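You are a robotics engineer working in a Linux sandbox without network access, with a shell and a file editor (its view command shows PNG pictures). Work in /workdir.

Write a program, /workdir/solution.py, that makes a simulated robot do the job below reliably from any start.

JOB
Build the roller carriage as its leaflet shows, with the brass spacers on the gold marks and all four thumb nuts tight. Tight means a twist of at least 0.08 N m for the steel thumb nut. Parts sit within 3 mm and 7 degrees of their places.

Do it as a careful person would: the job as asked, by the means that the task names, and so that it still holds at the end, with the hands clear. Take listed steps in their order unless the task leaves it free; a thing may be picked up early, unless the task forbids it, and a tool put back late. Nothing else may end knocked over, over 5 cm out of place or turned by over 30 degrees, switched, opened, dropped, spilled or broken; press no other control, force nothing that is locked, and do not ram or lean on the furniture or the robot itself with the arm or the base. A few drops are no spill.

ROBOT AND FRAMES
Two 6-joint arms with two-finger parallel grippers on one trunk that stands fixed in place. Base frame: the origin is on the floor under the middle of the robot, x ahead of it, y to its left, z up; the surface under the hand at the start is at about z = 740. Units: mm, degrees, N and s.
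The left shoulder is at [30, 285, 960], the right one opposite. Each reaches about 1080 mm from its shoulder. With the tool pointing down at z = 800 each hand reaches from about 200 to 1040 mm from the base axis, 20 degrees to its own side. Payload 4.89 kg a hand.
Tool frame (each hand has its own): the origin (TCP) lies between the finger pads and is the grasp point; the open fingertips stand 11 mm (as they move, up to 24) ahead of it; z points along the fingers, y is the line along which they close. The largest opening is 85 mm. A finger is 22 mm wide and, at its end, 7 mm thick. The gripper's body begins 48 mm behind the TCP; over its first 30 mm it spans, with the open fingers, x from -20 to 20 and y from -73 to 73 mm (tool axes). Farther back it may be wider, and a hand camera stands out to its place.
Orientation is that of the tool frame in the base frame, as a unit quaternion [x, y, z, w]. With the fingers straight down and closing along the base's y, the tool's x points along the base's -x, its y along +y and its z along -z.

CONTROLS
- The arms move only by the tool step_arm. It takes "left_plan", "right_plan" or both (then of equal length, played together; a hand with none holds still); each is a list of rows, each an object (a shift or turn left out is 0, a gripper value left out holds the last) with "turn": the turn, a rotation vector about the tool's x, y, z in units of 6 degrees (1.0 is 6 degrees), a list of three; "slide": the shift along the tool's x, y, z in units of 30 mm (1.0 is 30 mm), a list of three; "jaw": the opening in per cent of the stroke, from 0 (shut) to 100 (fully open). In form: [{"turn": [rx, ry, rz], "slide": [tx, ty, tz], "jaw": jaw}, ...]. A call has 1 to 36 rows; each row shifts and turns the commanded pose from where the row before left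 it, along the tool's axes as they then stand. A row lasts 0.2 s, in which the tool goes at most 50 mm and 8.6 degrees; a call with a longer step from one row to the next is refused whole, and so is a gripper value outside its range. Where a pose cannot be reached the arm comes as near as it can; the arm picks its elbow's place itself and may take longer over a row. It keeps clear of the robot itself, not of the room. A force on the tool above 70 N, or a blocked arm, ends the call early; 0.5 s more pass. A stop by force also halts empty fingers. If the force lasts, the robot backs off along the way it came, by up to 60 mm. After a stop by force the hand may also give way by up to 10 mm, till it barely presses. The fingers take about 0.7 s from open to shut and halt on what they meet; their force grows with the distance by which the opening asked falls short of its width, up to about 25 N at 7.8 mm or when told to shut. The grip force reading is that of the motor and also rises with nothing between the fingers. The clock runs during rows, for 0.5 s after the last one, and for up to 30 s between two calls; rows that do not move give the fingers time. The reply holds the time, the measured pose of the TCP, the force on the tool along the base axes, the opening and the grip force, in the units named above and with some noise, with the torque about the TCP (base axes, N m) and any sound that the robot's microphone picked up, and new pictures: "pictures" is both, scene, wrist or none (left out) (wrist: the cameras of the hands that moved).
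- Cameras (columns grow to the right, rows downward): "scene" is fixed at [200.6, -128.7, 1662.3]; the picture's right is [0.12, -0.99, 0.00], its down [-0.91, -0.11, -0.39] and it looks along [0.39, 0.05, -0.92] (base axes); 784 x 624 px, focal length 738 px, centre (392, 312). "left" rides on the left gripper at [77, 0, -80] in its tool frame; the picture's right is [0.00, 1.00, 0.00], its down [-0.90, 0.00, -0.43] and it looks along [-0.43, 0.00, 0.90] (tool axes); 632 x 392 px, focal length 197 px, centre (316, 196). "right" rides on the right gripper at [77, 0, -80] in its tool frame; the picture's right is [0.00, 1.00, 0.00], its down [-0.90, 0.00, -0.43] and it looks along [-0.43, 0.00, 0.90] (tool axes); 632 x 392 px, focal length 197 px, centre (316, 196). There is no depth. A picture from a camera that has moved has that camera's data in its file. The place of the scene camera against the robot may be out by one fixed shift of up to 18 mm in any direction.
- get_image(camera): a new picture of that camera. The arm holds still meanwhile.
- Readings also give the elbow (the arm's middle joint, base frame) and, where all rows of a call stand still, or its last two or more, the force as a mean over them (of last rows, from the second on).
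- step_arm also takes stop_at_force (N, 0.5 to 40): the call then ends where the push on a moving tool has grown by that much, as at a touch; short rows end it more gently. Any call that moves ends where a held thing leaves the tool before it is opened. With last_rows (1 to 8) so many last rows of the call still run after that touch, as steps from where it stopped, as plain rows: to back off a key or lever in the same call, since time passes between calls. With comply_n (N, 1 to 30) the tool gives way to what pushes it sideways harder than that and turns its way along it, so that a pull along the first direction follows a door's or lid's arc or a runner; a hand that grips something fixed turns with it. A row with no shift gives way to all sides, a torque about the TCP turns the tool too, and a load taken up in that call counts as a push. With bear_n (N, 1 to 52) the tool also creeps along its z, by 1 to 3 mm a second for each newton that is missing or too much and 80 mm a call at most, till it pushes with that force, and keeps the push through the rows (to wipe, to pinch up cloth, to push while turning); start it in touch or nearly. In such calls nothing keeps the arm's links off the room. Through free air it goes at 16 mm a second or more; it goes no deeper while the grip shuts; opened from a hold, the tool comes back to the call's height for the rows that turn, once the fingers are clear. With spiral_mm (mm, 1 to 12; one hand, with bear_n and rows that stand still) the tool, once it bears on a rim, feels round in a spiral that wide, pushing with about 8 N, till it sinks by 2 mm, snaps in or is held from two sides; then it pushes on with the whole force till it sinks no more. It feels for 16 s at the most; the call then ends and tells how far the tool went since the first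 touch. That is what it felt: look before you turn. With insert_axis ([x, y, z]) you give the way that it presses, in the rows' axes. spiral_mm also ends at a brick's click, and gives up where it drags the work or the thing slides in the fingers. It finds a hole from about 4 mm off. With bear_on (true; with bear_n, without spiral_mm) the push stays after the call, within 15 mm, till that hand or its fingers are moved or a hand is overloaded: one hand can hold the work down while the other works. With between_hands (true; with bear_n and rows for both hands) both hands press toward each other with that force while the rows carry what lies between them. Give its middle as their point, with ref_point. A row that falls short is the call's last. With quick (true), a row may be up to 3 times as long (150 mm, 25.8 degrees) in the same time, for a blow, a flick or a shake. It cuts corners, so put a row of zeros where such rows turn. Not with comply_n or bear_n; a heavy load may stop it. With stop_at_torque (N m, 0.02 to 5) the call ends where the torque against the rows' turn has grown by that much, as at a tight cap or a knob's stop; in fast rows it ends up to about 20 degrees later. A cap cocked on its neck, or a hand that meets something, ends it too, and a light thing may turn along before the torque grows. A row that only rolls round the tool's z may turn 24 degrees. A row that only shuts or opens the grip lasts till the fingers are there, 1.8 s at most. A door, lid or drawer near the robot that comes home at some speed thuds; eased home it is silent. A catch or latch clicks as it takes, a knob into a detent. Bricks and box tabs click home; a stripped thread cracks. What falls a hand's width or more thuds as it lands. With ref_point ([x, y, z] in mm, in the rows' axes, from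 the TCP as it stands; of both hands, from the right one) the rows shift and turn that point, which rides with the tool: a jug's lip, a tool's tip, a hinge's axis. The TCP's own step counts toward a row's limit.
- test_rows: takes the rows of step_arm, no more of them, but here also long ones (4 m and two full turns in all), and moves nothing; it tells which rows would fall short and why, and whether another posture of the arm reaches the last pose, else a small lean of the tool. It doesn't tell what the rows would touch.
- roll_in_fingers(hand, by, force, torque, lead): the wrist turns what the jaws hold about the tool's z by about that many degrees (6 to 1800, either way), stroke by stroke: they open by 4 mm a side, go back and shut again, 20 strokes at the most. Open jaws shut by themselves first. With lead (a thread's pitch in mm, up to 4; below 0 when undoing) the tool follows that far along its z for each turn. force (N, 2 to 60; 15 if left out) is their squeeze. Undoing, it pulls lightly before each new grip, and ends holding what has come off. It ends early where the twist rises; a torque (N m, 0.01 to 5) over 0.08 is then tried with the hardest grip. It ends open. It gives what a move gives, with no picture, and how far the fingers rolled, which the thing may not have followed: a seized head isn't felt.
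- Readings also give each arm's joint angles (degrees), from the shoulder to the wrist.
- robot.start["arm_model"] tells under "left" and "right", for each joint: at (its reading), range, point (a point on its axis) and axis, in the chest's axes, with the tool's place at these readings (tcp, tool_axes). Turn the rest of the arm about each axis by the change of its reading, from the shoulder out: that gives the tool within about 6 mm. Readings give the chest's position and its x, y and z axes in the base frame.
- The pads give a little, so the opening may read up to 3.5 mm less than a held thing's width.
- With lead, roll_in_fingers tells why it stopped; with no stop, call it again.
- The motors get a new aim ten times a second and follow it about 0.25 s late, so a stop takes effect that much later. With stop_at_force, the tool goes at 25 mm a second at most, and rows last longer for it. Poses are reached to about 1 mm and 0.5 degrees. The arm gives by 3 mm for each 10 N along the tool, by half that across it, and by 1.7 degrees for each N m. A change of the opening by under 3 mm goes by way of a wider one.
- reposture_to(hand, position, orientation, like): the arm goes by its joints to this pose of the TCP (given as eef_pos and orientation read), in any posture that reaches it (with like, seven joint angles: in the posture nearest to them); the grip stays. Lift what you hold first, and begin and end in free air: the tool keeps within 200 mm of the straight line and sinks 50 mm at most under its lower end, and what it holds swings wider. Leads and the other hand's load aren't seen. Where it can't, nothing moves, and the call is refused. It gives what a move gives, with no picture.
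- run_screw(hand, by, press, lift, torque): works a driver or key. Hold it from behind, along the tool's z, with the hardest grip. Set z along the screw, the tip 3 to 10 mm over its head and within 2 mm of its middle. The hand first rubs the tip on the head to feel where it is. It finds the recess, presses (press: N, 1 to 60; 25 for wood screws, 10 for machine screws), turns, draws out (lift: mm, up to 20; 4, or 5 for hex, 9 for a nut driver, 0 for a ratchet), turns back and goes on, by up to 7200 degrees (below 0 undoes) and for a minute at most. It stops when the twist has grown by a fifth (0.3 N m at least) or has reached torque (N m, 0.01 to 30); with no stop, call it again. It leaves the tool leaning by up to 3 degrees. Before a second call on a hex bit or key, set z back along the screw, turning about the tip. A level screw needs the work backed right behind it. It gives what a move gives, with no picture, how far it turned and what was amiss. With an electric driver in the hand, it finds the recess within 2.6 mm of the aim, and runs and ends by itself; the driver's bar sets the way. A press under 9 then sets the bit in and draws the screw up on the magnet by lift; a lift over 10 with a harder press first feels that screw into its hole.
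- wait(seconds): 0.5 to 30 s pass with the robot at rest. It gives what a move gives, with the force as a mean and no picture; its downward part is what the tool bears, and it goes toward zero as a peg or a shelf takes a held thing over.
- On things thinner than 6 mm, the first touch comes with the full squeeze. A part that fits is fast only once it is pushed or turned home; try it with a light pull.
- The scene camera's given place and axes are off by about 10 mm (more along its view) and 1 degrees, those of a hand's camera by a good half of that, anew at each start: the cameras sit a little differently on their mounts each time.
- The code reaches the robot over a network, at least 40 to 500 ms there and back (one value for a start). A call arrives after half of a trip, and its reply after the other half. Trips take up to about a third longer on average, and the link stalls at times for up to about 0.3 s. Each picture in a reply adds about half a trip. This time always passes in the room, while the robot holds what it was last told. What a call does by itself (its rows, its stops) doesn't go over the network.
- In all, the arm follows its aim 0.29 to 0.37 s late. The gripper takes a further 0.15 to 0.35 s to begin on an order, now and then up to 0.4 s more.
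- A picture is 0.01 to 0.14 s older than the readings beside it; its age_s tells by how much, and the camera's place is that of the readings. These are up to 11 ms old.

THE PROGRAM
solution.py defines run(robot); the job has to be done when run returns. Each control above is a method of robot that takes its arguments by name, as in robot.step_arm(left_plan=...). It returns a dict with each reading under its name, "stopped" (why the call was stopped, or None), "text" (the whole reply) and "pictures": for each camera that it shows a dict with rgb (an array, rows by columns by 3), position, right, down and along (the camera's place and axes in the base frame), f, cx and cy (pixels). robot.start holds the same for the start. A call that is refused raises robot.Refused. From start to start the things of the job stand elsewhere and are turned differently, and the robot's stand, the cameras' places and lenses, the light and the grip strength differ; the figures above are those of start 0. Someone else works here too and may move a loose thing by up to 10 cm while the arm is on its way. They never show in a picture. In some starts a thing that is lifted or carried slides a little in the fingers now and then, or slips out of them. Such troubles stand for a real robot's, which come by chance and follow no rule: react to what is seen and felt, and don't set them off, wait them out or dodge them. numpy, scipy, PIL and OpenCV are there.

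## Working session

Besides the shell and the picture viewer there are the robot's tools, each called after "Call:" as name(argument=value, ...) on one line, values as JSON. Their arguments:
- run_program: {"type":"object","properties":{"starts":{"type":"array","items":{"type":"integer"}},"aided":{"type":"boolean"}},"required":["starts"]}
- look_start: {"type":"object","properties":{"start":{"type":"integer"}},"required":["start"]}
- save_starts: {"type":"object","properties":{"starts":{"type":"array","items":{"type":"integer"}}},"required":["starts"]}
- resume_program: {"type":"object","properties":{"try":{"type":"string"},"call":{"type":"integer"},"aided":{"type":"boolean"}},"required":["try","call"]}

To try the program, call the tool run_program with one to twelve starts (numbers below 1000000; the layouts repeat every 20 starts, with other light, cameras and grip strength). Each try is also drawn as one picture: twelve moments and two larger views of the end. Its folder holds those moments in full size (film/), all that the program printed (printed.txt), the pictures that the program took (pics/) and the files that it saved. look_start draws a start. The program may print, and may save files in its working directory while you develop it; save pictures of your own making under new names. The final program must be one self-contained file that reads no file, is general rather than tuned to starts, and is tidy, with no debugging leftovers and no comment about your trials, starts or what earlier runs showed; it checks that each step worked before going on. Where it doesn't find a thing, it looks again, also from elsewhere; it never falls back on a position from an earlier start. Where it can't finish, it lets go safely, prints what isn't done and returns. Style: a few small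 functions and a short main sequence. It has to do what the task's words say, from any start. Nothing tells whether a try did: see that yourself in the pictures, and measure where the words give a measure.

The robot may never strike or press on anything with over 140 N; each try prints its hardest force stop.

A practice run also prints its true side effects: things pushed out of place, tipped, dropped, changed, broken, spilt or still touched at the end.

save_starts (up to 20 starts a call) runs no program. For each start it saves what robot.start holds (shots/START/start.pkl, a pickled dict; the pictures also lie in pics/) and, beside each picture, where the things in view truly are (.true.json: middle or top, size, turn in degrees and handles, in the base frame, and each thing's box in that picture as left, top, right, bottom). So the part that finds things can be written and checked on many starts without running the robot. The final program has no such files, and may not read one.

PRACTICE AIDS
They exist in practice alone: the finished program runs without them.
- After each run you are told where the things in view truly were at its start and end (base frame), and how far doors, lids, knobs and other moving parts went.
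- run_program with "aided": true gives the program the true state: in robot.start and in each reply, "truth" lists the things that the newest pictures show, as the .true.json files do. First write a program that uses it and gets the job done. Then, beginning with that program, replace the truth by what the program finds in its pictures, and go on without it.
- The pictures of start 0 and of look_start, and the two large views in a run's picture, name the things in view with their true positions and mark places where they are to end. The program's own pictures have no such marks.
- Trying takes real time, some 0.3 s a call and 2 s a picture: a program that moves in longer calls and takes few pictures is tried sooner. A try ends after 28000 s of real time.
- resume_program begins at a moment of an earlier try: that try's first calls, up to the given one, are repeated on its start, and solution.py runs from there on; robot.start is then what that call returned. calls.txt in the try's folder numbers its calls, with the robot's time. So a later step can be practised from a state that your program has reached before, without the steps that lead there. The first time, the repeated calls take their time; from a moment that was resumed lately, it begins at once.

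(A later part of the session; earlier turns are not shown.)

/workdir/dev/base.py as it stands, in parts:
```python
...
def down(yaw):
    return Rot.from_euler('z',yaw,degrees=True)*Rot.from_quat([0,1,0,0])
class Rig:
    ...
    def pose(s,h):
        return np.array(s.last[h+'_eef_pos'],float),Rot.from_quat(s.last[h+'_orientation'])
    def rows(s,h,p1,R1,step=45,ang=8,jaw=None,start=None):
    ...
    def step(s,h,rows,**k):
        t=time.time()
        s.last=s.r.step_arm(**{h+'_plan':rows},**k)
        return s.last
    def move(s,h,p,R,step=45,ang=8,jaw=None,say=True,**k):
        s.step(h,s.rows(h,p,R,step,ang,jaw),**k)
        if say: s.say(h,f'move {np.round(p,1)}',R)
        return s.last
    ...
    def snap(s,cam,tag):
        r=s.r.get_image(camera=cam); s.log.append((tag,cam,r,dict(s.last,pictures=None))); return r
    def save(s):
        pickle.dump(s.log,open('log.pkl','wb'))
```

View /workdir/v/a.png

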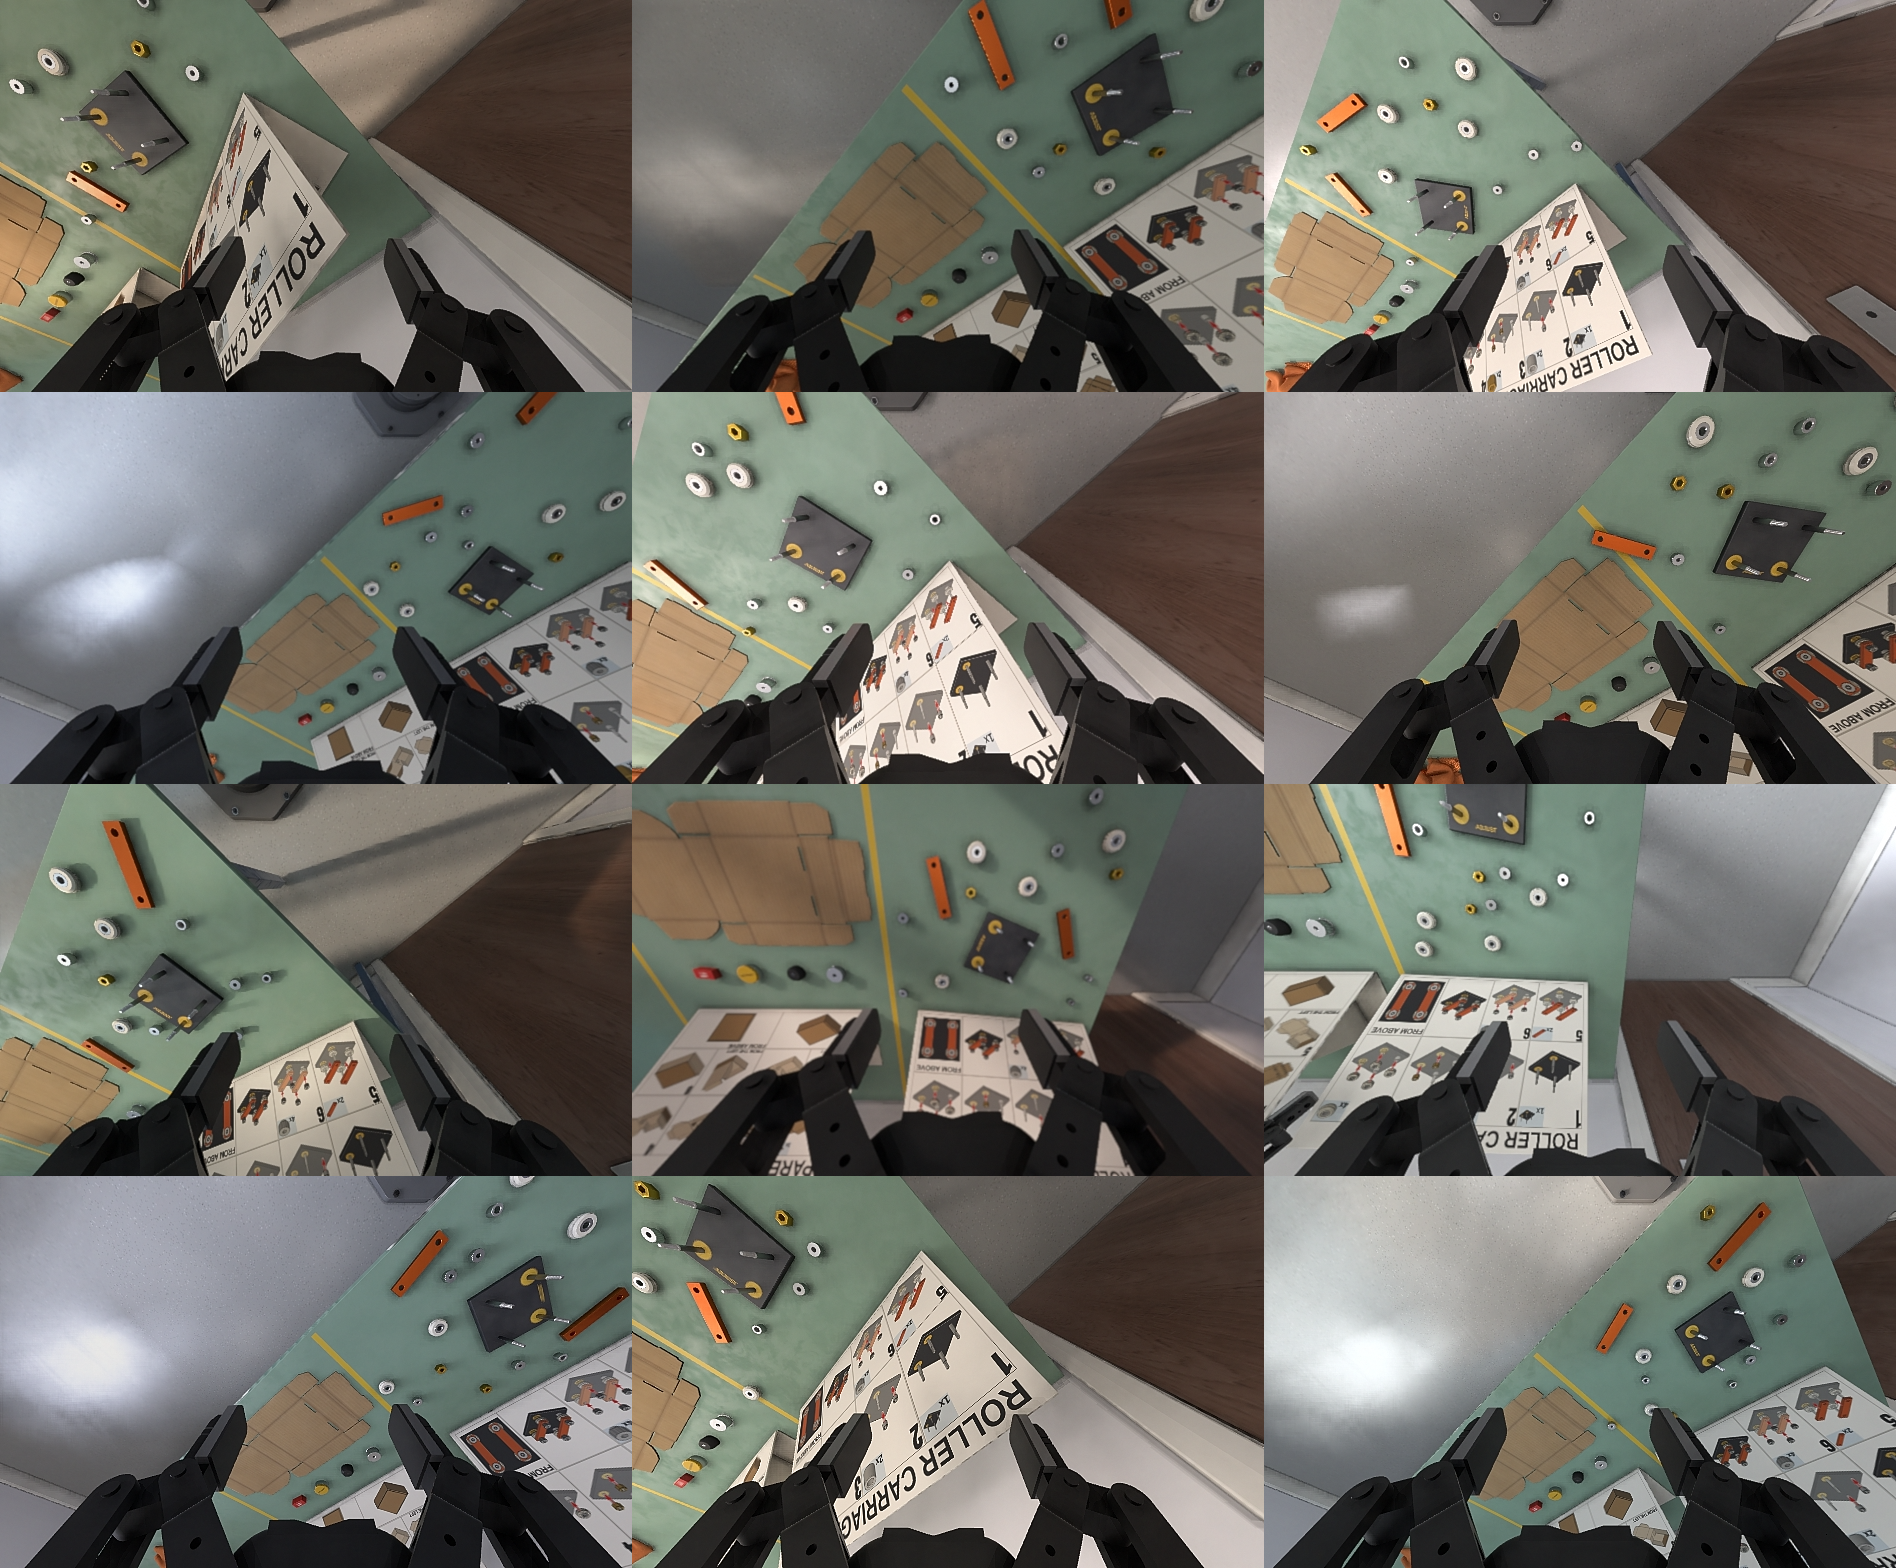

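```bash
cd /workdir; cat > dev/vis0.py <<'E'
import pickle,cv2,numpy as np,json
from scipy.spatial.transform import Rotation as Rot
from scipy.optimize import least_squares
from scipy import ndimage as ndi
np.set_printoptions(suppress=True,precision=2,linewidth=160)
class View:
    def __init__(s,p,fix=np.zeros(8)):
        s.p=p; s.rgb=p['rgb']; R=np.array([p['right'],p['down'],p['along']]).T
        s.C=np.array(p['position'])+R@fix[:3]; s.R=R@Rot.from_rotvec(fix[3:6],degrees=True).as_matrix()
        s.f=p['f']*(1+fix[6]); s.k=fix[7]; s.c=np.array([p['cx']-.5,p['cy']-.5])
    def proj(s,P):
        q=(np.asarray(P,float)-s.C)@s.R; u=q[...,:2]/np.maximum(q[...,2:],1e-3)
        return u*(1+s.k*(u**2).sum(-1,keepdims=True))*s.f+s.c
    def back(s,uv,z):
        u=(uv-s.c)/s.f
        v=u
        for i in range(5): v=u/(1+s.k*(v@v))
        d=s.R@np.r_[v,1]; return s.C+d*(z-s.C[2])/d[2]
    def sample(s,P):
        uv=s.proj(P).astype(np.float32)
        return cv2.remap(s.rgb.astype(np.float32),uv[...,0],uv[...,1],cv2.INTER_CUBIC)
    def ortho(s,c,half,res,yaw=0):
        a=np.arange(-half,half+1e-6,res); X,Y=np.meshgrid(a,-a)
        P=Rot.from_euler('z',yaw,degrees=True).apply(np.c_[X.ravel(),Y.ravel(),0*X.ravel()]).reshape(*X.shape,3)+c
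        return s.sample(P)
def ring(v,c,r,w=2.5):
    c=np.array(c,float); a=np.linspace(0,2*np.pi,48,endpoint=False); d=np.c_[np.cos(a),np.sin(a),0*a]
    for w in (w,1.5,1.0):
        rr=np.arange(r-w,r+w,.05)
        I=v.sample(c+d[:,None]*rr[None,:,None]); g=np.linalg.norm(ndi.gaussian_filter1d(I,6,axis=1,order=1),axis=2)
        e=rr[g.argmax(1)]
        s=least_squares(lambda x:d[:,:2]@x[:2]+x[2]-e,[0,0,r],loss='cauchy',f_scale=.2)
        c[:2]+=s.x[:2]; r=s.x[2]
    return c,r,np.median(abs(s.fun))
E
cat > dev/cal1.py <<'E'
from vis0 import *
L=pickle.load(open('runs/003_start0/log.pkl','rb'))[:-1]
T=json.load(open('shots/0/pics/000_scene.true.json'))['things']
P=[(t['name'],np.r_[t['centre'][:2],t['foot_top_z'][1]]) for t in T if 'roller' in t['name'] or 'round' in t['name'] or 'nut' in t['name']]
RAD={'white guide roller':9,'round spacer':8,'steel thumb nut':10}
fix=np.zeros(8); fix[0]=6
for it in range(3):
    obs=[]
    for i,(t,c,r,s) in enumerate(L):
        v=View(r['pictures'][c],fix)
        for j,(n,p) in enumerate(P):
            uv=v.proj(p)
            if not(25<uv[0]<607 and 25<uv[1]<215): continue
            if it==0:
                o=v.ortho(p,25,.5).mean(2); X,Y=np.meshgrid(*[np.arange(-8,8.1,.5)]*2); R=np.hypot(X,Y)
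                k=((R>5)&(R<7.5))/((R>5)&(R<7.5)).sum()-(R<3)/(R<3).sum()
                m=cv2.filter2D(o,-1,k)[25:-25,25:-25]; a,b=np.unravel_index(m.argmax(),m.shape); p=p+[(b-25)*.5,-(a-25)*.5,0]
            q,rad,e=ring(v,p,RAD[n])
            if e<.15 and abs(rad-RAD[n])<1: obs.append((i,j,v.proj(q),rad,e))
    for free in (0,1):
        def res(x):
            V=[View(r['pictures'][c],x[:8]) for t,c,r,s in L]
            X=x[8:].reshape(-1,3)
            return np.r_[np.concatenate([V[i].proj(X[j])-uv for i,j,uv,*_ in obs]),x[6:8]*(1e5 if not free else 0),10*(X[[1,4],2].mean()-752),.01*(X-[p for n,p in P]).ravel()]
        s=least_squares(res,np.r_[fix,np.ravel([p for n,p in P])],loss='soft_l1',f_scale=.3,x_scale='jac')
        print(len(obs),s.x[:6],s.x[6:8]*100,'med',np.median(abs(s.fun[:2*len(obs)])),np.std(s.fun[:2*len(obs)]))
    fix=s.x[:8]; P0=P; 
    X=s.x[8:].reshape(-1,3)
for j,(n,p) in enumerate(P): print(n,p,X[j]-p,np.array([o[3] for o in obs if o[1]==j])[:8])
rs=s.fun[:2*len(obs)].reshape(-1,2)
for i in range(len(L)): print(L[i][0],np.mean([r for r,o in zip(rs,obs) if o[0]==i],0),end=';')
np.save('v/fix0.npy',fix)
E
PYTHONPATH=dev python3 dev/cal1.py
```

```text
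Traceback (most recent call last):
  File "/workdir/dev/cal1.py", line 1, in <module>
    from vis0 import *
  File "/workdir/dev/vis0.py", line 1, in <module>
    import pickle,cv2,numpy as np,json
ModuleNotFoundError: No module named 'cv2'
```

```bash
cd /workdir; echo $PYTHONPATH; python3 dev/cal1.py
```

```text
53 [ 6.37  3.94 -3.54 -1.03  0.52 -0.28] [ 0. -0.] med 0.10608768081625897 0.18206353830137217
53 [ 6.47  3.98 -3.88 -1.01  0.5  -0.28] [0.26 0.02] med 0.09600756401941624 0.17880534872055592
48 [ 6.36  3.96 -3.6  -1.02  0.53 -0.27] [ 0. -0.] med 0.10779215087427474 0.18335224772241768
48 [ 6.57  4.07 -4.12 -0.98  0.48 -0.27] [0.39 0.07] med 0.09878864378300989 0.17756426155746274
47 [ 6.35  3.92 -3.63 -1.03  0.53 -0.26] [ 0. -0.] med 0.11414613218650516 0.18541656186816688
47 [ 6.54  4.02 -4.12 -0.99  0.48 -0.27] [0.37 0.07] med 0.10740795969779526 0.18018403927243498
round spacer [ 577. -165.  752.] [ 0.28  0.17 -0.08] [7.86 7.74 7.87 7.73 7.75 7.92]
white guide roller [401. -81. 752.] [0.35 0.44 0.1 ] [8.3  8.33 9.16 9.19 8.96 9.33 8.9  9.  ]
round spacer [ 429. -122.  752.] [ 0.29  0.5  -0.26] [7.73 7.74 7.75 7.76 7.86 7.77 7.77 7.77]
white guide roller [493. 203. 752.] [ 0.23 -1.17  1.22] [8.83 8.79 8.9 ]
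white guide roller [ 448. -169.  752.] [ 0.8   1.07 -0.1 ] [9.25 8.36 9.11 9.1  9.08]
white guide roller [ 731. -139.  752.] [ 0.05  0.64 -0.43] [8.97]
steel thumb nut [759. -48. 754.] [0. 0. 0.] []
steel thumb nut [609.  37. 754.] [ 0.57 -0.3   0.08] [9.57 9.46 9.65]
steel thumb nut [565.  74. 754.] [0. 0. 0.] []
steel thumb nut [ 512. -206.  754.] [ 0.52  0.55 -0.32] [9.54 9.69 9.47]
a [ 0.15 -0.05];y0 [0.19 0.04];l0 [-0.17 -0.17];y60 [-0.15 -0.03];l60 [0.08 0.32];y120 [-0.1  -0.02];l120 [-0.05  0.09];y30 [-0.17 -0.04];l30 [0.11 0.22];y-60 [ 0.21 -0.03];l-60 nan;y-120 [0.05 0.07];l-120 [-0.09 -0.09];j100 [ 0.18 -0.05];j60 [ 0.17 -0.05];j40 [-0.14 -0.25];j25 [0.02 0.46];j0 [-0.02  0.44];nut [-0.22  0.17];brass [-0.1  -0.01];bar [ 0.18 -0.19];
numpy/_core/fromnumeric.py:3860: RuntimeWarning: Mean of empty slice.
  return _methods._mean(a, axis=axis, dtype=dtype,
numpy/_core/_methods.py:144: RuntimeWarning: invalid value encountered in scalar divide
  ret = ret.dtype.type(ret / rcount)
```

```bash
cd /workdir; cat > dev/cal2.py <<'E'
from vis0 import *
L=pickle.load(open('runs/003_start0/log.pkl','rb'))[:-1]
fix=np.r_[6.35,3.92,-3.63,-1.03,0.53,-0.26,0,0]
V={t:View(r['pictures'][c],fix) for t,c,r,s in L}
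for t,c,r,s in L:
    if t[0]=='j': p=r['pictures'][c]; print(t,p['position'],p['along']*100,p['right']*100,s[c+'_eef_pos'])
out=[]
for t in ['l0','l60','l120','l-60','l-120','y30']:
    o=V[t].ortho([487,5,750],75,.25,64).clip(0,255).astype(np.uint8).copy()
    for a in range(-70,71,10):
        for b in range(-70,71,10): o[300-b*4,300+a*4]=(255,0,0); o[301-b*4,300+a*4]=(255,0,0)
    out.append(o)
cv2.imwrite('v/a.png',np.vstack([np.hstack(out[:3]),np.hstack(out[3:])])[...,::-1])
E
python3 dev/cal2.py
```

```text
j100 [ 352.6 -122.   880.1] [ 42.96  -0.   -90.3 ] [  0.15 100.     0.07] [428.7, -122.2, 799.8]
j60 [ 352.6 -122.   880.1] [ 42.95  -0.   -90.31] [  0.14 100.     0.07] [428.7, -122.2, 799.8]
j40 [ 353.6 -121.4  880.2] [ 42.98   0.35 -90.29] [ -0.74 100.     0.04] [429.8, -121.2, 799.9]
j25 [ 352.4 -121.9  880. ] [ 42.95  -0.   -90.31] [  0.11 100.     0.05] [429.0, -122.2, 799.9]
j0 [ 352.4 -121.9  880. ] [ 42.95  -0.   -90.31] [  0.11 100.     0.05] [429.0, -122.2, 799.9]
```

View /workdir/v/a.png

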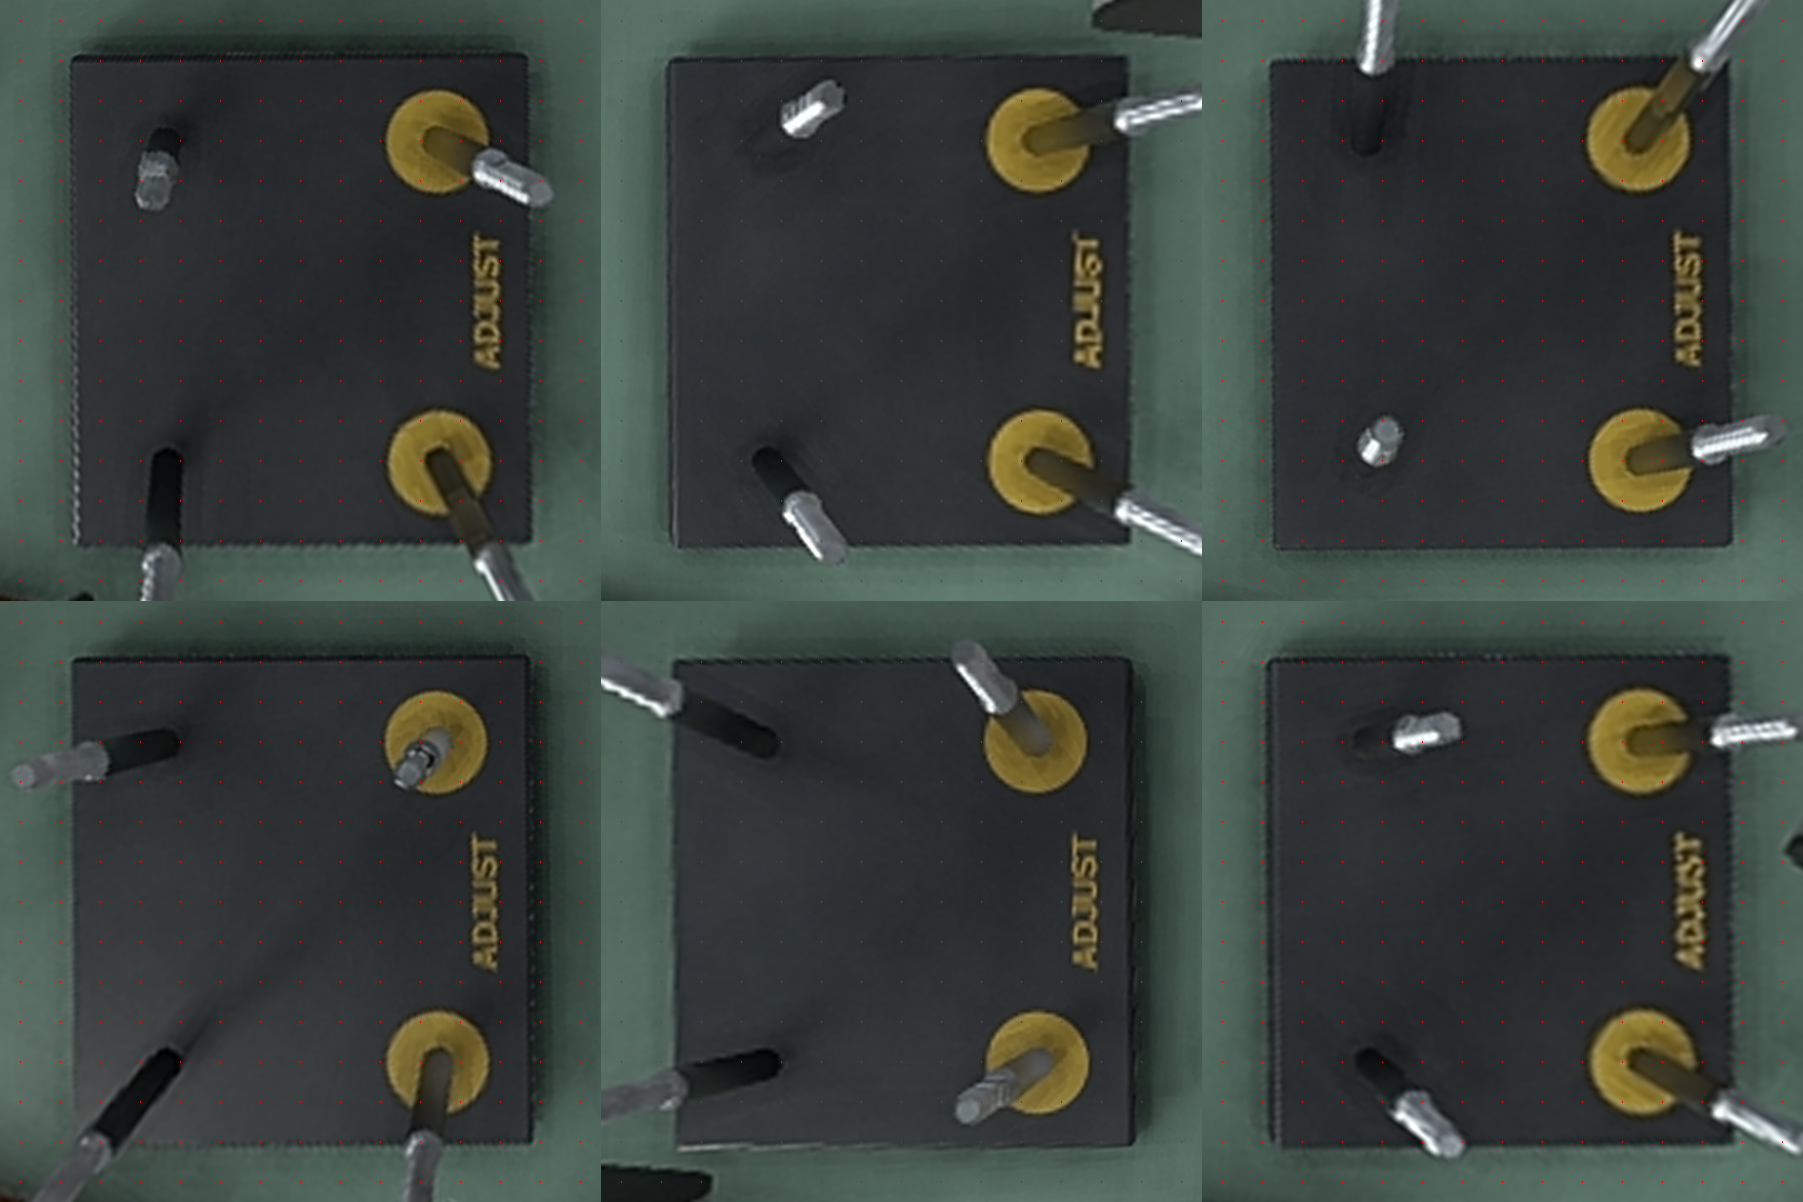

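```bash
cd /workdir; for w in 0 0.5 1; do python3 - <<E 2>/dev/null
import sys; sys.path.insert(0,'dev')
src=open('dev/cal1.py').read()
src=src.replace("T=json","""
M=np.array([[0,1,0],[-.9022,0,-.4313],[-.4313,0,.9022]]).T
for t,c,r,s in L:
    p=r['pictures'][c]; Rt=np.array([p['right'],p['down'],p['along']]).T@M.T
    q=s[c+'_eef_pos']+Rt@[77,0,-80]
    if $w==0: print(t,p['position']-q,(Rot.from_matrix(Rt)*Rot.from_quat(s[c+'_orientation']).inv()).as_rotvec(degrees=True))
    p['position']=p['position']*(1-$w)+$w*q
T=json""").replace("for j,(n,p) in enumerate(P): print","#").replace("range(3)","range(2)")
exec(src);print()
E
done
```

```text
a [0.7  0.06 0.21] [0.25 0.07 0.02]
y0 [0.47 0.07 0.26] [0.1  0.1  0.03]
l0 [ 0.7   0.44 -0.2 ] [0.17 0.07 0.04]
y60 [0.41 0.23 0.28] [ 0.04 -0.    0.02]
l60 [0.62 0.04 0.1 ] [ 0.14 -0.02 -0.01]
y120 [0.61 0.05 0.27] [0.01 0.08 0.04]
l120 [ 0.84 -0.13 -0.01] [ 0.05 -0.09  0.02]
y30 [0.61 0.13 0.07] [ 0.    0.02 -0.05]
l30 [0.64 0.05 0.18] [0.12 0.06 0.11]
y-60 [0.5  0.33 0.23] [0.21 0.05 0.08]
l-60 [ 0.74  0.37 -0.24] [0.25 0.13 0.01]
y-120 [ 0.97  0.35 -0.17] [0.15 0.03 0.08]
l-120 [ 0.95  0.01 -0.09] [ 0.26 -0.06  0.04]
j100 [0.75 0.14 0.16] [0.15 0.11 0.03]
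j60 [0.74 0.14 0.14] [0.15 0.12 0.03]
j40 [0.67 0.4  0.18] [0.14 0.1  0.08]
j25 [ 0.24  0.26 -0.06] [0.14 0.12 0.05]
j0 [ 0.24  0.26 -0.06] [0.14 0.12 0.05]
nut [0.79 0.07 0.2 ] [ 0.04 -0.01  0.07]
brass [0.61 0.12 0.11] [ 0.15 -0.05  0.11]
bar [0.69 0.25 0.49] [0.12 0.06 0.12]
53 [ 6.37  3.94 -3.54 -1.03  0.52 -0.28] [ 0. -0.] med 0.10608768081625897 0.18206353830137217
53 [ 6.47  3.98 -3.88 -1.01  0.5  -0.28] [0.26 0.02] med 0.09600756401941624 0.17880534872055592
48 [ 6.36  3.96 -3.6  -1.02  0.53 -0.27] [ 0. -0.] med 0.10779215087427474 0.18335224772241768
48 [ 6.57  4.07 -4.12 -0.98  0.48 -0.27] [0.39 0.07] med 0.09878864378300989 0.17756426155746274
a [ 0.16 -0.05];y0 [0.15 0.02];l0 [-0.2 -0.2];y60 [-0.15 -0.02];l60 [0.07 0.3 ];y120 [-0.1  -0.02];l120 [-0.05  0.09];y30 [-0.15 -0.06];l30 [0.06 0.17];y-60 [ 0.21 -0.03];l-60 nan;y-120 [0.06 0.07];l-120 [-0.1 -0.1];j100 [ 0.18 -0.04];j60 [ 0.16 -0.03];j40 [-0.09 -0.17];j25 [0.02 0.48];j0 [-0.02  0.44];nut [-0.19  0.18];brass [-0.08 -0.02];bar [ 0.18 -0.19];
52 [ 6.33  4.   -3.52 -0.99  0.55 -0.28] [0. 0.] med 0.08837549628489683 0.1531417074293171
52 [ 6.41  4.02 -3.73 -0.98  0.53 -0.27] [0.12 0.06] med 0.08929904422599577 0.15125210220564153
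48 [ 6.36  4.   -3.55 -0.99  0.55 -0.26] [0. 0.] med 0.08113177912909464 0.15401821319082154
48 [ 6.57  4.11 -4.03 -0.95  0.5  -0.27] [0.34 0.1 ] med 0.08401097578906302 0.1458784110686831
a [0.04 0.03];y0 [ 0.1  -0.04];l0 [-0.07 -0.17];y60 [-0.06  0.02];l60 [0.13 0.22];y120 [-0.08  0.05];l120 [-0.13 -0.07];y30 [-0.17 -0.04];l30 [0.01 0.15];y-60 [ 0.07 -0.04];l-60 nan;y-120 [0.04 0.03];l-120 [-0.05 -0.05];j100 [0.09 0.03];j60 [0.1  0.02];j40 [ 0.01 -0.14];j25 [0.03 0.17];j0 [-0.03  0.15];nut [-0.26  0.26];brass [-0.11 -0.03];bar [ 0.28 -0.13];
54 [ 6.51  4.02 -3.34 -0.96  0.52 -0.28] [-0.  0.] med 0.09413213982250568 0.19867723717223051
54 [ 6.52  4.07 -3.66 -0.94  0.51 -0.28] [0.1  0.13] med 0.08574023541475384 0.18936467043405758
50 [ 6.36  4.09 -3.45 -0.95  0.56 -0.27] [0. 0.] med 0.08146511812678625 0.1785081827393657
50 [ 6.53  4.15 -3.75 -0.92  0.52 -0.28] [0.18 0.12] med 0.08519525846055842 0.17464239335581422
a [-0.05  0.11];y0 [ 0.01 -0.08];l0 [ 0.08 -0.18];y60 [0.05 0.05];l60 [-0.01  0.14];y120 [-0.05  0.14];l120 [-0.14 -0.24];y30 [-0.15 -0.04];l30 [-0.05  0.04];y-60 [-0.03 -0.04];l-60 nan;y-120 [ 0.03 -0.01];l-120 [-0.01 -0.  ];j100 [0.04 0.15];j60 [0.03 0.14];j40 [ 0.11 -0.07];j25 [ 0.04 -0.08];j0 [-0.03 -0.09];nut [-0.27  0.37];brass [-0.09 -0.03];bar [ 0.5  -0.08];
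```

```bash
cd /workdir; cat >> dev/base.py <<'E'
class Arm:
    def __init__(s,g,h): s.g=g; s.h=h; s.sync()
    def sync(s): s.p,s.R=s.g.pose(s.h)
    def go(s,p,yaw=None,step=45,jaw=None,still=0,tag='',**k):
        R=s.R if yaw is None else down(yaw); p=np.array(p,float); t=time.time()
        r=s.g.step(s.h,s.g.rows(s.h,p,R,step=step,jaw=jaw,start=(s.p,s.R))+[{}]*still,**k)
        if r['stopped']:
            q,_=s.g.pose(s.h); d=(p-s.p)/np.linalg.norm(p-s.p); p=s.p+d*((q-s.p)@d)
        s.p,s.R=p,R
        if tag or r['stopped']: s.say(tag+f' {np.round(p,1)} rt{time.time()-t:.1f}')
        return r
    def say(s,tag):
        s.g.say(s.h,tag,s.R)
        ex=[l for l in s.g.last['text'].split('\n') if not l.startswith(('left','right','time_s','chest','stopped in'))]
        if ex: print('   >>',ex)
    def jaw(s,j):
        s.g.step(s.h,[{'jaw':j}]); s.say(f'jaw {j}')
def truth(g,near,r=30):
    print('   T',[(t['name'][:9],t['centre'],t.get('yaw'),t.get('tilt')) for t in g.last.get('truth',[]) if np.hypot(*(np.array(t['centre'][:2])-near[:2]))<r or 'plate' in t['name']])
E
cat dev/base.py > solution.py; cat >> solution.py <<'E'
def run(robot):
    g=Rig(robot); h='right'; a=Arm(g,h)
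    g.move('left',[450,450,1100],down(0))
    Rp=Rot.from_euler('z',64.2,degrees=True)
    S=[np.array([486.8,5.2])+Rp.apply([x,y,0])[:2] for x,y in [(-34,-40),(-34,40),(34,-40),(34,40)]]
    def shot(tag,near):
        r=g.snap(h,tag); g.last['truth']=r['truth']; truth(g,np.array(near))
    def pick(p,yaw,w):
        a.go([*p,840],yaw,jaw=(w+16)/.85); a.go([*p,780]); a.go([*p,765.5],step=4,stop_at_force=5,tag='down')
        a.jaw(0); shot('grip',p); a.go([*p,840],tag='up')
    def put(s,yaw,w,z):
        a.go([*s,840],yaw,still=1,tag='over'); shot('over',s)
        a.go([*s,830],step=5); a.go([*s,z+25.5-3],step=2,stop_at_force=6,tag='insert'); shot('in',s)
    def leave(s,w):
        a.jaw((w+8)/.85); a.go([*s,840],step=20); shot('left',s)
    try:
        for p,yaw,w,k,z in [((429,-122),0,16,0,750),((577,-165),0,16,1,750),((448,-169),0,32,0,762),((401,-81),0,32,1,762)]:
            pick(p,yaw,w); put(S[k],0,w,z); leave(S[k],w)
        m=(S[0]+S[1])/2
        pick((542,-99),51,22); put(m,64.2-90,22,774); leave(m,22)
        pick((512,-206),0,20); put(S[0],0,20,783)
        for i in range(3):
            t=time.time(); g.last=robot.roll_in_fingers(hand=h,by=720,lead=1.0,torque=0.12); a.say(f'roll rt{time.time()-t:.1f}'); shot('roll',S[0])
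    finally:
        g.save()
E
```

```text
(no output)
```

Call:
run_program(starts=[0], aided=true)

```text
start 0: the program ran to its end; ended at 273 s after 88 calls; force stops 0; side effects: none; picture: runs/005_start0/film.png
truly, at the start (base frame, mm): black carriage plate middle [487.0, 5.0, 770.0], turned 64.0 degrees; round spacer middle [577.0, -165.0, 746.0], turned -1.0 degrees; white guide roller middle [401.0, -81.0, 746.0], turned 119.0 degrees; round spacer middle [429.0, -122.0, 746.0], turned -29.0 degrees; white guide roller middle [493.0, 203.0, 746.0], turned 46.0 degrees; brass spacer middle [660.0, -130.0, 746.0], turned -65.0 degrees; white guide roller middle [448.0, -169.0, 746.0], turned -48.0 degrees; brass spacer middle [682.0, -76.0, 746.0], turned -21.0 degrees; white guide roller middle [731.0, -139.0, 746.0], turned 89.0 degrees; orange bridge bar middle [542.0, -99.0, 744.0], turned 141.0 degrees; orange bridge bar middle [633.0, -266.0, 744.0], turned -22.0 degrees; steel thumb nut middle [759.0, -48.0, 747.0], turned -65.0 degrees; steel thumb nut middle [609.0, 37.0, 747.0], turned -168.0 degrees; steel thumb nut middle [565.0, 74.0, 747.0], turned -83.0 degrees; steel thumb nut middle [512.0, -206.0, 747.0], turned -30.0 degrees; flat spares box inner wall middle [720.0, -296.0, 741.0], turned to 0.0 degrees (shut 90.0, open 0.0)
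truly, at the end (base frame, mm): black carriage plate middle [486.0, 5.0, 770.0], turned 64.0 degrees; round spacer middle [435.0, -8.0, 756.0], turned 1.0 degrees; white guide roller middle [435.0, -8.0, 768.0], turned 126.0 degrees; round spacer middle [507.0, -43.0, 756.0], turned -36.0 degrees; white guide roller middle [493.0, 203.0, 746.0], turned 46.0 degrees; brass spacer middle [660.0, -130.0, 746.0], turned -65.0 degrees; white guide roller middle [507.0, -43.0, 768.0], turned -48.0 degrees; brass spacer middle [682.0, -76.0, 746.0], turned -21.0 degrees; white guide roller middle [731.0, -139.0, 746.0], turned 89.0 degrees; orange bridge bar middle [471.0, -26.0, 778.0], turned 64.0 degrees; orange bridge bar middle [633.0, -266.0, 744.0], turned -22.0 degrees; steel thumb nut middle [759.0, -48.0, 747.0], turned -65.0 degrees; steel thumb nut middle [609.0, 37.0, 747.0], turned -168.0 degrees; steel thumb nut middle [565.0, 74.0, 747.0], turned -83.0 degrees; steel thumb nut middle [507.0, -43.0, 791.0], turned -30.0 degrees; flat spares box inner wall middle [720.0, -296.0, 741.0], turned to 0.0 degrees (shut 90.0, open 0.0)
truly, parts that move: flat spares box inner wall turns from 90 (shut) to 0 (open) degrees: 0 at the start, 0 to 0 on the way, 0 at the end
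1 r down [ 512.  -206.   765.5] rt0.9 -> [ 511.4 -205.1  765.1] rot [-0.11 -0.34  0.  ] F [1.0, 0.2, 0.7] M [0.01, 0.03, 0.0] w 35.9 g 0.0 stop None
99.7 r jaw 0 -> [ 511.3 -205.   764.9] rot [-0.11 -0.34  0.  ] F [-0.8, -0.1, 0.2] M [0.0, 0.0, -0.01] w 19.7 g 24.7 stop None
   T [('black car', [486.0, 5.0, 770.0], 64.0, 0), ('steel thu', [512.0, -205.0, 747.0], -30.0, 0)]
101.1 r up [ 512. -206.  840.] rt1.3 -> [ 512.6 -205.6  839. ] rot [-0.11  0.    0.  ] F [0.1, -1.1, 0.4] M [-0.01, 0.02, 0.03] w 19.7 g 25.0 stop None
102.9 r over [508.  -42.8 840. ] rt2.4 -> [509.  -43.1 839.7] rot [-0.11  0.    0.  ] F [0.3, -0.2, -0.5] M [-0.01, 0.01, -0.03] w 19.7 g 25.0 stop None
   T [('black car', [486.0, 5.0, 770.0], 64.0, 0), ('round spa', [508.0, -43.0, 756.0], -36.0, 0), ('white gui', [508.0, -43.0, 768.0], -48.0, 0), ('steel thu', [509.0, -43.0, 822.0], -30.0, 0)]
106.3 r insert [508.  -42.8 823.5] rt3.3 -> [507.3 -42.3 823.5] rot [-0.23  0.    0.  ] F [-0.7, -0.7, -1.6] M [-0.06, 0.0, -0.02] w 19.7 g 24.7 stop stopped in row 7 (right hand): the force on the tool changed by as much as was asked; the commanded pose now lies on the row's line, as far along as the tool got
   T [('black car', [486.0, 5.0, 770.0], 64.0, 0), ('round spa', [508.0, -43.0, 756.0], -36.0, 0), ('white gui', [508.0, -43.0, 768.0], -48.0, 0), ('steel thu', [508.0, -42.0, 806.0], -30.0, 0)]
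157.7 r roll rt84.8 -> [507.1 -43.3 822.9] rot [ 0.34 -0.57 -0.23] F [0.1, -0.7, -0.9] M [-0.01, 0.0, 0.01] w 30.2 g 0.1 stop None
   >> ['fingers rolled: 720.0', 'strokes: 6']
   T [('black car', [486.0, 5.0, 770.0], 64.0, 0), ('round spa', [507.0, -43.0, 756.0], -36.0, 0), ('white gui', [507.0, -43.0, 768.0], -48.0, 0), ('steel thu', [507.0, -43.0, 795.0], -30.0, 0)]
220.7 r roll rt95.3 -> [506.9 -43.2 820.9] rot [ 0.23 -1.26 -0.46] F [0.6, -0.2, 0.4] M [-0.02, 0.02, -0.02] w 30.5 g 0.0 stop None
   >> ['fingers rolled: 720.0', 'strokes: 6']
   T [('black car', [486.0, 5.0, 770.0], 64.0, 0), ('round spa', [507.0, -43.0, 756.0], -36.0, 0), ('white gui', [507.0, -43.0, 768.0], -48.0, 0), ('steel thu', [507.0, -43.0, 793.0], -31.0, 0)]
272.8 r roll rt100.8 -> [506.9 -43.1 818.8] rot [ 0.23 -1.6  -0.34] F [0.1, 1.1, 0.3] M [0.01, -0.01, 0.01] w 30.5 g 0.0 stop None
   >> ['fingers rolled: 720.0', 'strokes: 6']
   T [('black car', [486.0, 5.0, 770.0], 64.0, 0), ('round spa', [507.0, -43.0, 756.0], -36.0, 0), ('white gui', [507.0, -43.0, 768.0], -48.0, 0), ('steel thu', [507.0, -43.0, 791.0], -30.0, 0)]
```

```bash
cd /workdir; sed 's/the force on the tool changed.*//' $(ls -d runs/* | tail -1)/printed.txt | cut -c1-260 | head -60
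```

```text
2.2 l move [ 450  450 1100] -> [ 449.4  450.1 1098.6] rot [-0.23 -0.11  0.  ] F [-0.3, 0.2, 0.0] M [-0.04, 0.0, 0.01] w 85.1 g 0.1 stop None
7.2 r down [ 429.  -122.   765.5] rt1.6 -> [ 429.6 -122.1  766.3] rot [-0.11  0.23  0.  ] F [0.0, -0.2, -0.7] M [0.0, -0.01, 0.04] w 32.4 g 0.0 stop None
8.8 r jaw 0 -> [ 429.6 -122.1  766.3] rot [-0.11  0.23  0.  ] F [0.6, -0.2, -0.2] M [0.01, -0.01, -0.03] w 16.1 g 25.2 stop None
   T [('black car', [487.0, 5.0, 770.0], 64.0, 0), ('round spa', [429.0, -122.0, 746.0], -29.0, 0)]
10.2 r up [ 429. -122.  840.] rt1.3 -> [ 428.9 -121.5  839. ] rot [ 0.    0.   -0.11] F [-0.1, 0.4, -0.3] M [0.02, -0.01, -0.01] w 16.1 g 24.7 stop None
11.8 r over [508.  -42.8 840. ] rt1.3 -> [510.1 -40.7 840.7] rot [ 0.   -0.11  0.  ] F [0.8, 0.7, 0.3] M [-0.02, 0.01, 0.03] w 16.1 g 25.1 stop None
   T [('black car', [487.0, 5.0, 770.0], 64.0, 0), ('round spa', [509.0, -41.0, 821.0], -29.0, 0)]
16.9 r insert [508.  -42.8 806. ] rt2.9 -> [508.3 -43.2 806. ] rot [-0.11 -0.23 -0.11] F [2.4, -2.6, -1.6] M [-0.03, -0.04, 0.02] w 16.1 g 25.3 stop stopped in row 15 (right hand): 
   T [('black car', [486.0, 5.0, 770.0], 64.0, 0), ('round spa', [507.0, -43.0, 786.0], -29.0, 0)]
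18.7 r jaw 28.235294117647058 -> [507.7 -42.  806.7] rot [-0.11 -0.23 -0.11] F [0.6, -0.1, 0.0] M [0.0, 0.02, 0.01] w 24.3 g 0.1 stop None
   T [('black car', [486.0, 5.0, 770.0], 64.0, 0), ('round spa', [508.0, -43.0, 756.0], -36.0, 0)]
24.5 r down [ 577.  -165.   765.5] rt1.3 -> [ 576.7 -164.2  767.2] rot [-0.11 -0.23 -0.11] F [1.1, -0.1, 0.3] M [-0.02, 0.01, 0.0] w 32.0 g 0.0 stop None
25.9 r jaw 0 -> [ 576.7 -164.2  767.2] rot [-0.11 -0.23 -0.11] F [0.2, -0.4, 0.0] M [0.03, -0.03, 0.02] w 16.3 g 25.1 stop None
   T [('black car', [486.0, 5.0, 770.0], 64.0, 0), ('round spa', [577.0, -164.0, 746.0], -1.0, 0)]
27.3 r up [ 577. -165.  840.] rt1.0 -> [ 576.7 -164.2  841.1] rot [-0.11 -0.23 -0.11] F [-0.1, 0.6, 0.6] M [-0.02, -0.04, 0.05] w 16.3 g 25.1 stop None
29.3 r over [436.  -8. 840.] rt1.5 -> [435.9  -7.6 838.7] rot [ 0.    0.11 -0.11] F [-0.2, -0.7, -0.4] M [0.0, -0.04, -0.01] w 16.3 g 25.2 stop None
   T [('black car', [486.0, 5.0, 770.0], 64.0, 0), ('round spa', [436.0, -7.0, 818.0], -1.0, 0)]
34.2 r insert [436.   -8.  807.8] rt2.7 -> [435.5  -7.8 807.8] rot [-0.11  0.11 -0.11] F [-1.3, -0.4, -0.2] M [-0.01, 0.03, 0.01] w 16.3 g 24.5 stop stopped in row 14 (right hand): 
   T [('black car', [486.0, 5.0, 770.0], 64.0, 0), ('round spa', [436.0, -8.0, 787.0], -1.0, 0)]
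36.1 r jaw 28.235294117647058 -> [435.7  -7.7 808. ] rot [ 0.    0.11 -0.11] F [-0.2, 0.4, -0.2] M [0.04, 0.0, 0.0] w 23.8 g 0.0 stop None
   T [('black car', [486.0, 5.0, 770.0], 64.0, 0), ('round spa', [435.0, -8.0, 756.0], 1.0, 0)]
41.9 r down [ 448.  -169.   765.5] rt1.4 -> [ 448.1 -167.5  766.1] rot [ 0.    0.11 -0.11] F [-0.3, 0.3, 0.1] M [-0.02, 0.0, -0.02] w 48.1 g 0.0 stop None
43.5 r jaw 0 -> [ 448.  -167.6  766.2] rot [ 0.    0.11 -0.11] F [-0.3, 0.2, 0.1] M [0.02, -0.03, 0.02] w 31.2 g 24.5 stop None
   T [('black car', [486.0, 5.0, 770.0], 64.0, 0), ('white gui', [448.0, -168.0, 746.0], -48.0, 0)]
44.9 r up [ 448. -169.  840.] rt1.3 -> [ 446.1 -168.   840.5] rot [ 0.    0.11 -0.11] F [0.5, 0.4, 0.4] M [-0.01, -0.03, 0.0] w 31.2 g 24.8 stop None
46.7 r over [508.  -42.8 840. ] rt1.8 -> [507.  -42.2 839.9] rot [0.   0.11 0.  ] F [0.3, -0.8, -0.4] M [0.04, -0.01, 0.01] w 31.2 g 24.5 stop None
   T [('black car', [486.0, 5.0, 770.0], 64.0, 0), ('round spa', [508.0, -43.0, 756.0], -36.0, 0), ('white gui', [507.0, -42.0, 820.0], -48.0, 0)]
53.7 r insert [508.  -42.8 788.2] rt5.6 -> [507.6 -42.9 788.2] rot [ 0.    0.   -0.11] F [1.0, 0.0, 1.2] M [0.02, -0.05, -0.03] w 31.2 g 24.4 stop stopped in row 23 (right hand): 
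   T [('black car', [486.0, 5.0, 770.0], 64.0, 0), ('round spa', [508.0, -43.0, 756.0], -36.0, 0), ('white gui', [508.0, -43.0, 768.0], -48.0, 0)]
55.1 r jaw 47.05882352941177 -> [507.5 -42.9 788.1] rot [ 0.    0.11 -0.11] F [0.2, 0.2, -0.1] M [0.0, 0.02, 0.01] w 40.5 g 0.0 stop None
   T [('black car', [486.0, 5.0, 770.0], 64.0, 0), ('round spa', [508.0, -43.0, 756.0], -36.0, 0), ('white gui', [508.0, -43.0, 768.0], -48.0, 0)]
61.1 r down [401.  -81.  765.5] rt1.4 -> [400.7 -80.9 766. ] rot [ 0.    0.11 -0.11] F [-0.2, 0.5, 0.0] M [-0.01, 0.02, 0.02] w 48.2 g 0.0 stop None
63.2 r jaw 0 -> [400.6 -80.9 766. ] rot [ 0.    0.11 -0.11] F [0.5, 0.3, 0.4] M [0.03, 0.03, 0.01] w 32.0 g 25.2 stop None
   T [('black car', [486.0, 5.0, 770.0], 64.0, 0), ('white gui', [401.0, -81.0, 746.0], 119.0, 0)]
64.6 r up [401. -81. 840.] rt1.0 -> [401.4 -79.5 839.4] rot [ 0.    0.   -0.11] F [0.0, 0.3, 0.1] M [0.02, 0.01, 0.0] w 32.0 g 24.3 stop None
66.0 r over [436.  -8. 840.] rt1.6 -> [435.8  -7.2 838.9] rot [0. 0. 0.] F [0.1, -0.5, -0.9] M [-0.01, 0.02, -0.03] w 32.0 g 24.6 stop None
   T [('black car', [486.0, 5.0, 770.0], 64.0, 0), ('round spa', [435.0, -8.0, 756.0], 1.0, 0), ('white gui', [436.0, -7.0, 819.0], 119.0, 0)]
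71.0 r insert [436.   -8.  806.8] rt3.5 -> [435.7  -7.7 806.8] rot [-0.11  0.11 -0.11] F [-0.1, -1.1, 0.7] M [-0.05, 0.03, -0.01] w 32.0 g 24.7 stop stopped in row 15 (right hand): 
   T [('black car', [486.0, 5.0, 770.0], 64.0, 0), ('round spa', [435.0, -8.0, 756.0], 1.0, 0), ('white gui', [436.0, -8.0, 787.0], 119.0, 0)]
72.6 r jaw 47.05882352941177 -> [436.7  -7.5 806.8] rot [ 0.    0.11 -0.11] F [-0.5, -0.1, -1.0] M [-0.01, 0.0, 0.03] w 40.0 g 0.1 stop None
   T [('black car', [486.0, 5.0, 770.0], 64.0, 0), ('round spa', [435.0, -8.0, 756.0], 1.0, 0), ('white gui', [436.0, -8.0, 768.0], 126.0, 0)]
79.1 r down [542.  -99.  765.5] rt1.0 -> [541.3 -97.5 765.2] rot [-0.05  0.1   0.08] F [-0.3, 0.4, 0.2] M [0.01, 0.01, -0.02] w 37.9 g 0.0 stop None
80.7 r jaw 0 -> [541.3 -97.5 765.2] rot [0.   0.   0.08] F [-0.6, 0.4, -0.2] M [0.02, -0.01, 0.0] w 22.0 g 25.1 stop None
   T [('black car', [486.0, 5.0, 770.0], 64.0, 0), ('orange br', [540.0, -99.0, 745.0], 141.0, 0)]
82.1 r up [542. -99. 840.] rt1.0 -> [540.  -99.2 840.3] rot [-0.05  0.1   0.08] F [-0.4, 0.5, -1.0] M [0.03, 0.02, 0.02] w 22.0 g 24.4 stop None
85.1 r over [472.  -25.4 840. ] rt3.6 -> [472.  -24.8 840.9] rot [-0.05 -0.22  0.03] F [0.3, 0.1, -0.1] M [0.02, -0.01, 0.0] w 22.0 g 25.7 stop None
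   T [('black car', [486.0, 5.0, 770.0], 64.0, 0), ('orange br', [471.0, -24.0, 819.0], 64.0, 1)]
90.0 r insert [472.  -25.4 808.5] rt3.4 -> [472.4 -24.8 808.5] rot [-0.25 -0.06  0.26] F [0.7, -3.6, 1.2] M [-0.02, 0.01, 0.1] w 22.0 g 24.5 stop stopped in row 14 (right hand): 
   T [('black car', [486.0, 5.0, 770.0], 64.0, 0), ('orange br', [471.0, -24.0, 786.0], 65.0, 0)]
92.0 r jaw 35.294117647058826 -> [471.2 -24.2 808.7] rot [-0.25 -0.06  0.15] F [-0.2, -0.1, 0.4] M [0.01, 0.01, -0.01] w 30.1 g 0.0 stop None
   T [('black car', [486.0, 5.0, 770.0], 64.0, 0), ('orange br', [471.0, -26.0, 778.0], 64.0, 0)]
98.1 r down [ 512.  -206.   765.5] rt0.9 -> [ 511.4 -205.1  765.1] rot [-0.11 -0.34  0.  ] F [1.0, 0.2, 0.7] M [0.01, 0.03, 0.0] w 35.9 g 0.0 stop None
99.7 r jaw 0 -> [ 511.3 -205.   764.9] rot [-0.11 -0.34  0.  ] F [-0.8, -0.1, 0.2] M [0.0, 0.0, -0.01] w 19.7 g 24.7 stop None
   T [('black car', [486.0, 5.0, 770.0], 64.0, 0), ('steel thu', [512.0, -205.0, 747.0], -30.0, 0)]
101.1 r up [ 512. -206.  840.] rt1.3 -> [ 512.6 -205.6  839. ] rot [-0.11  0.    0.  ] F [0.1, -1.1, 0.4] M [-0.01, 0.02, 0.03] w 19.7 g 25.0 stop None
102.9 r over [508.  -42.8 840. ] rt2.4 -> [509.  -43.1 839.7] rot [-0.11  0.    0.  ] F [0.3, -0.2, -0.5] M [-0.01, 0.01, -0.03] w 19.7 g 25.0 stop None
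   T [('black car', [486.0, 5.0, 770.0], 64.0, 0), ('round spa', [508.0, -43.0, 756.0], -36.0, 0), ('white gui', [508.0, -43.0, 768.0], -48.0, 0), ('steel thu', [509.0, -43.0, 822.0], -30.0, 0)]
106.3 r insert [508.  -42.8 823.5] rt3.3 -> [507.3 -42.3 823.5] rot [-0.23  0.    0.  ] F [-0.7, -0.7, -1.6] M [-0.06, 0.0, -0.02] w 19.7 g 24.7 stop stopped in row 7 (right hand): 
   T [('black car', [486.0, 5.0, 770.0], 64.0, 0), ('round spa', [508.0, -43.0, 756.0], -36.0, 0), ('white gui', [508.0, -43.0, 768.0], -48.0, 0), ('steel thu', [508.0, -42.0, 806.0], -30.0, 0)]
157.7 r roll rt84.8 -> [507.1 -43.3 822.9] rot [ 0.34 -0.57 -0.23] F [0.1, -0.7, -0.9] M [-0.01, 0.0, 0.01] w 30.2 g 0.1 stop None
```

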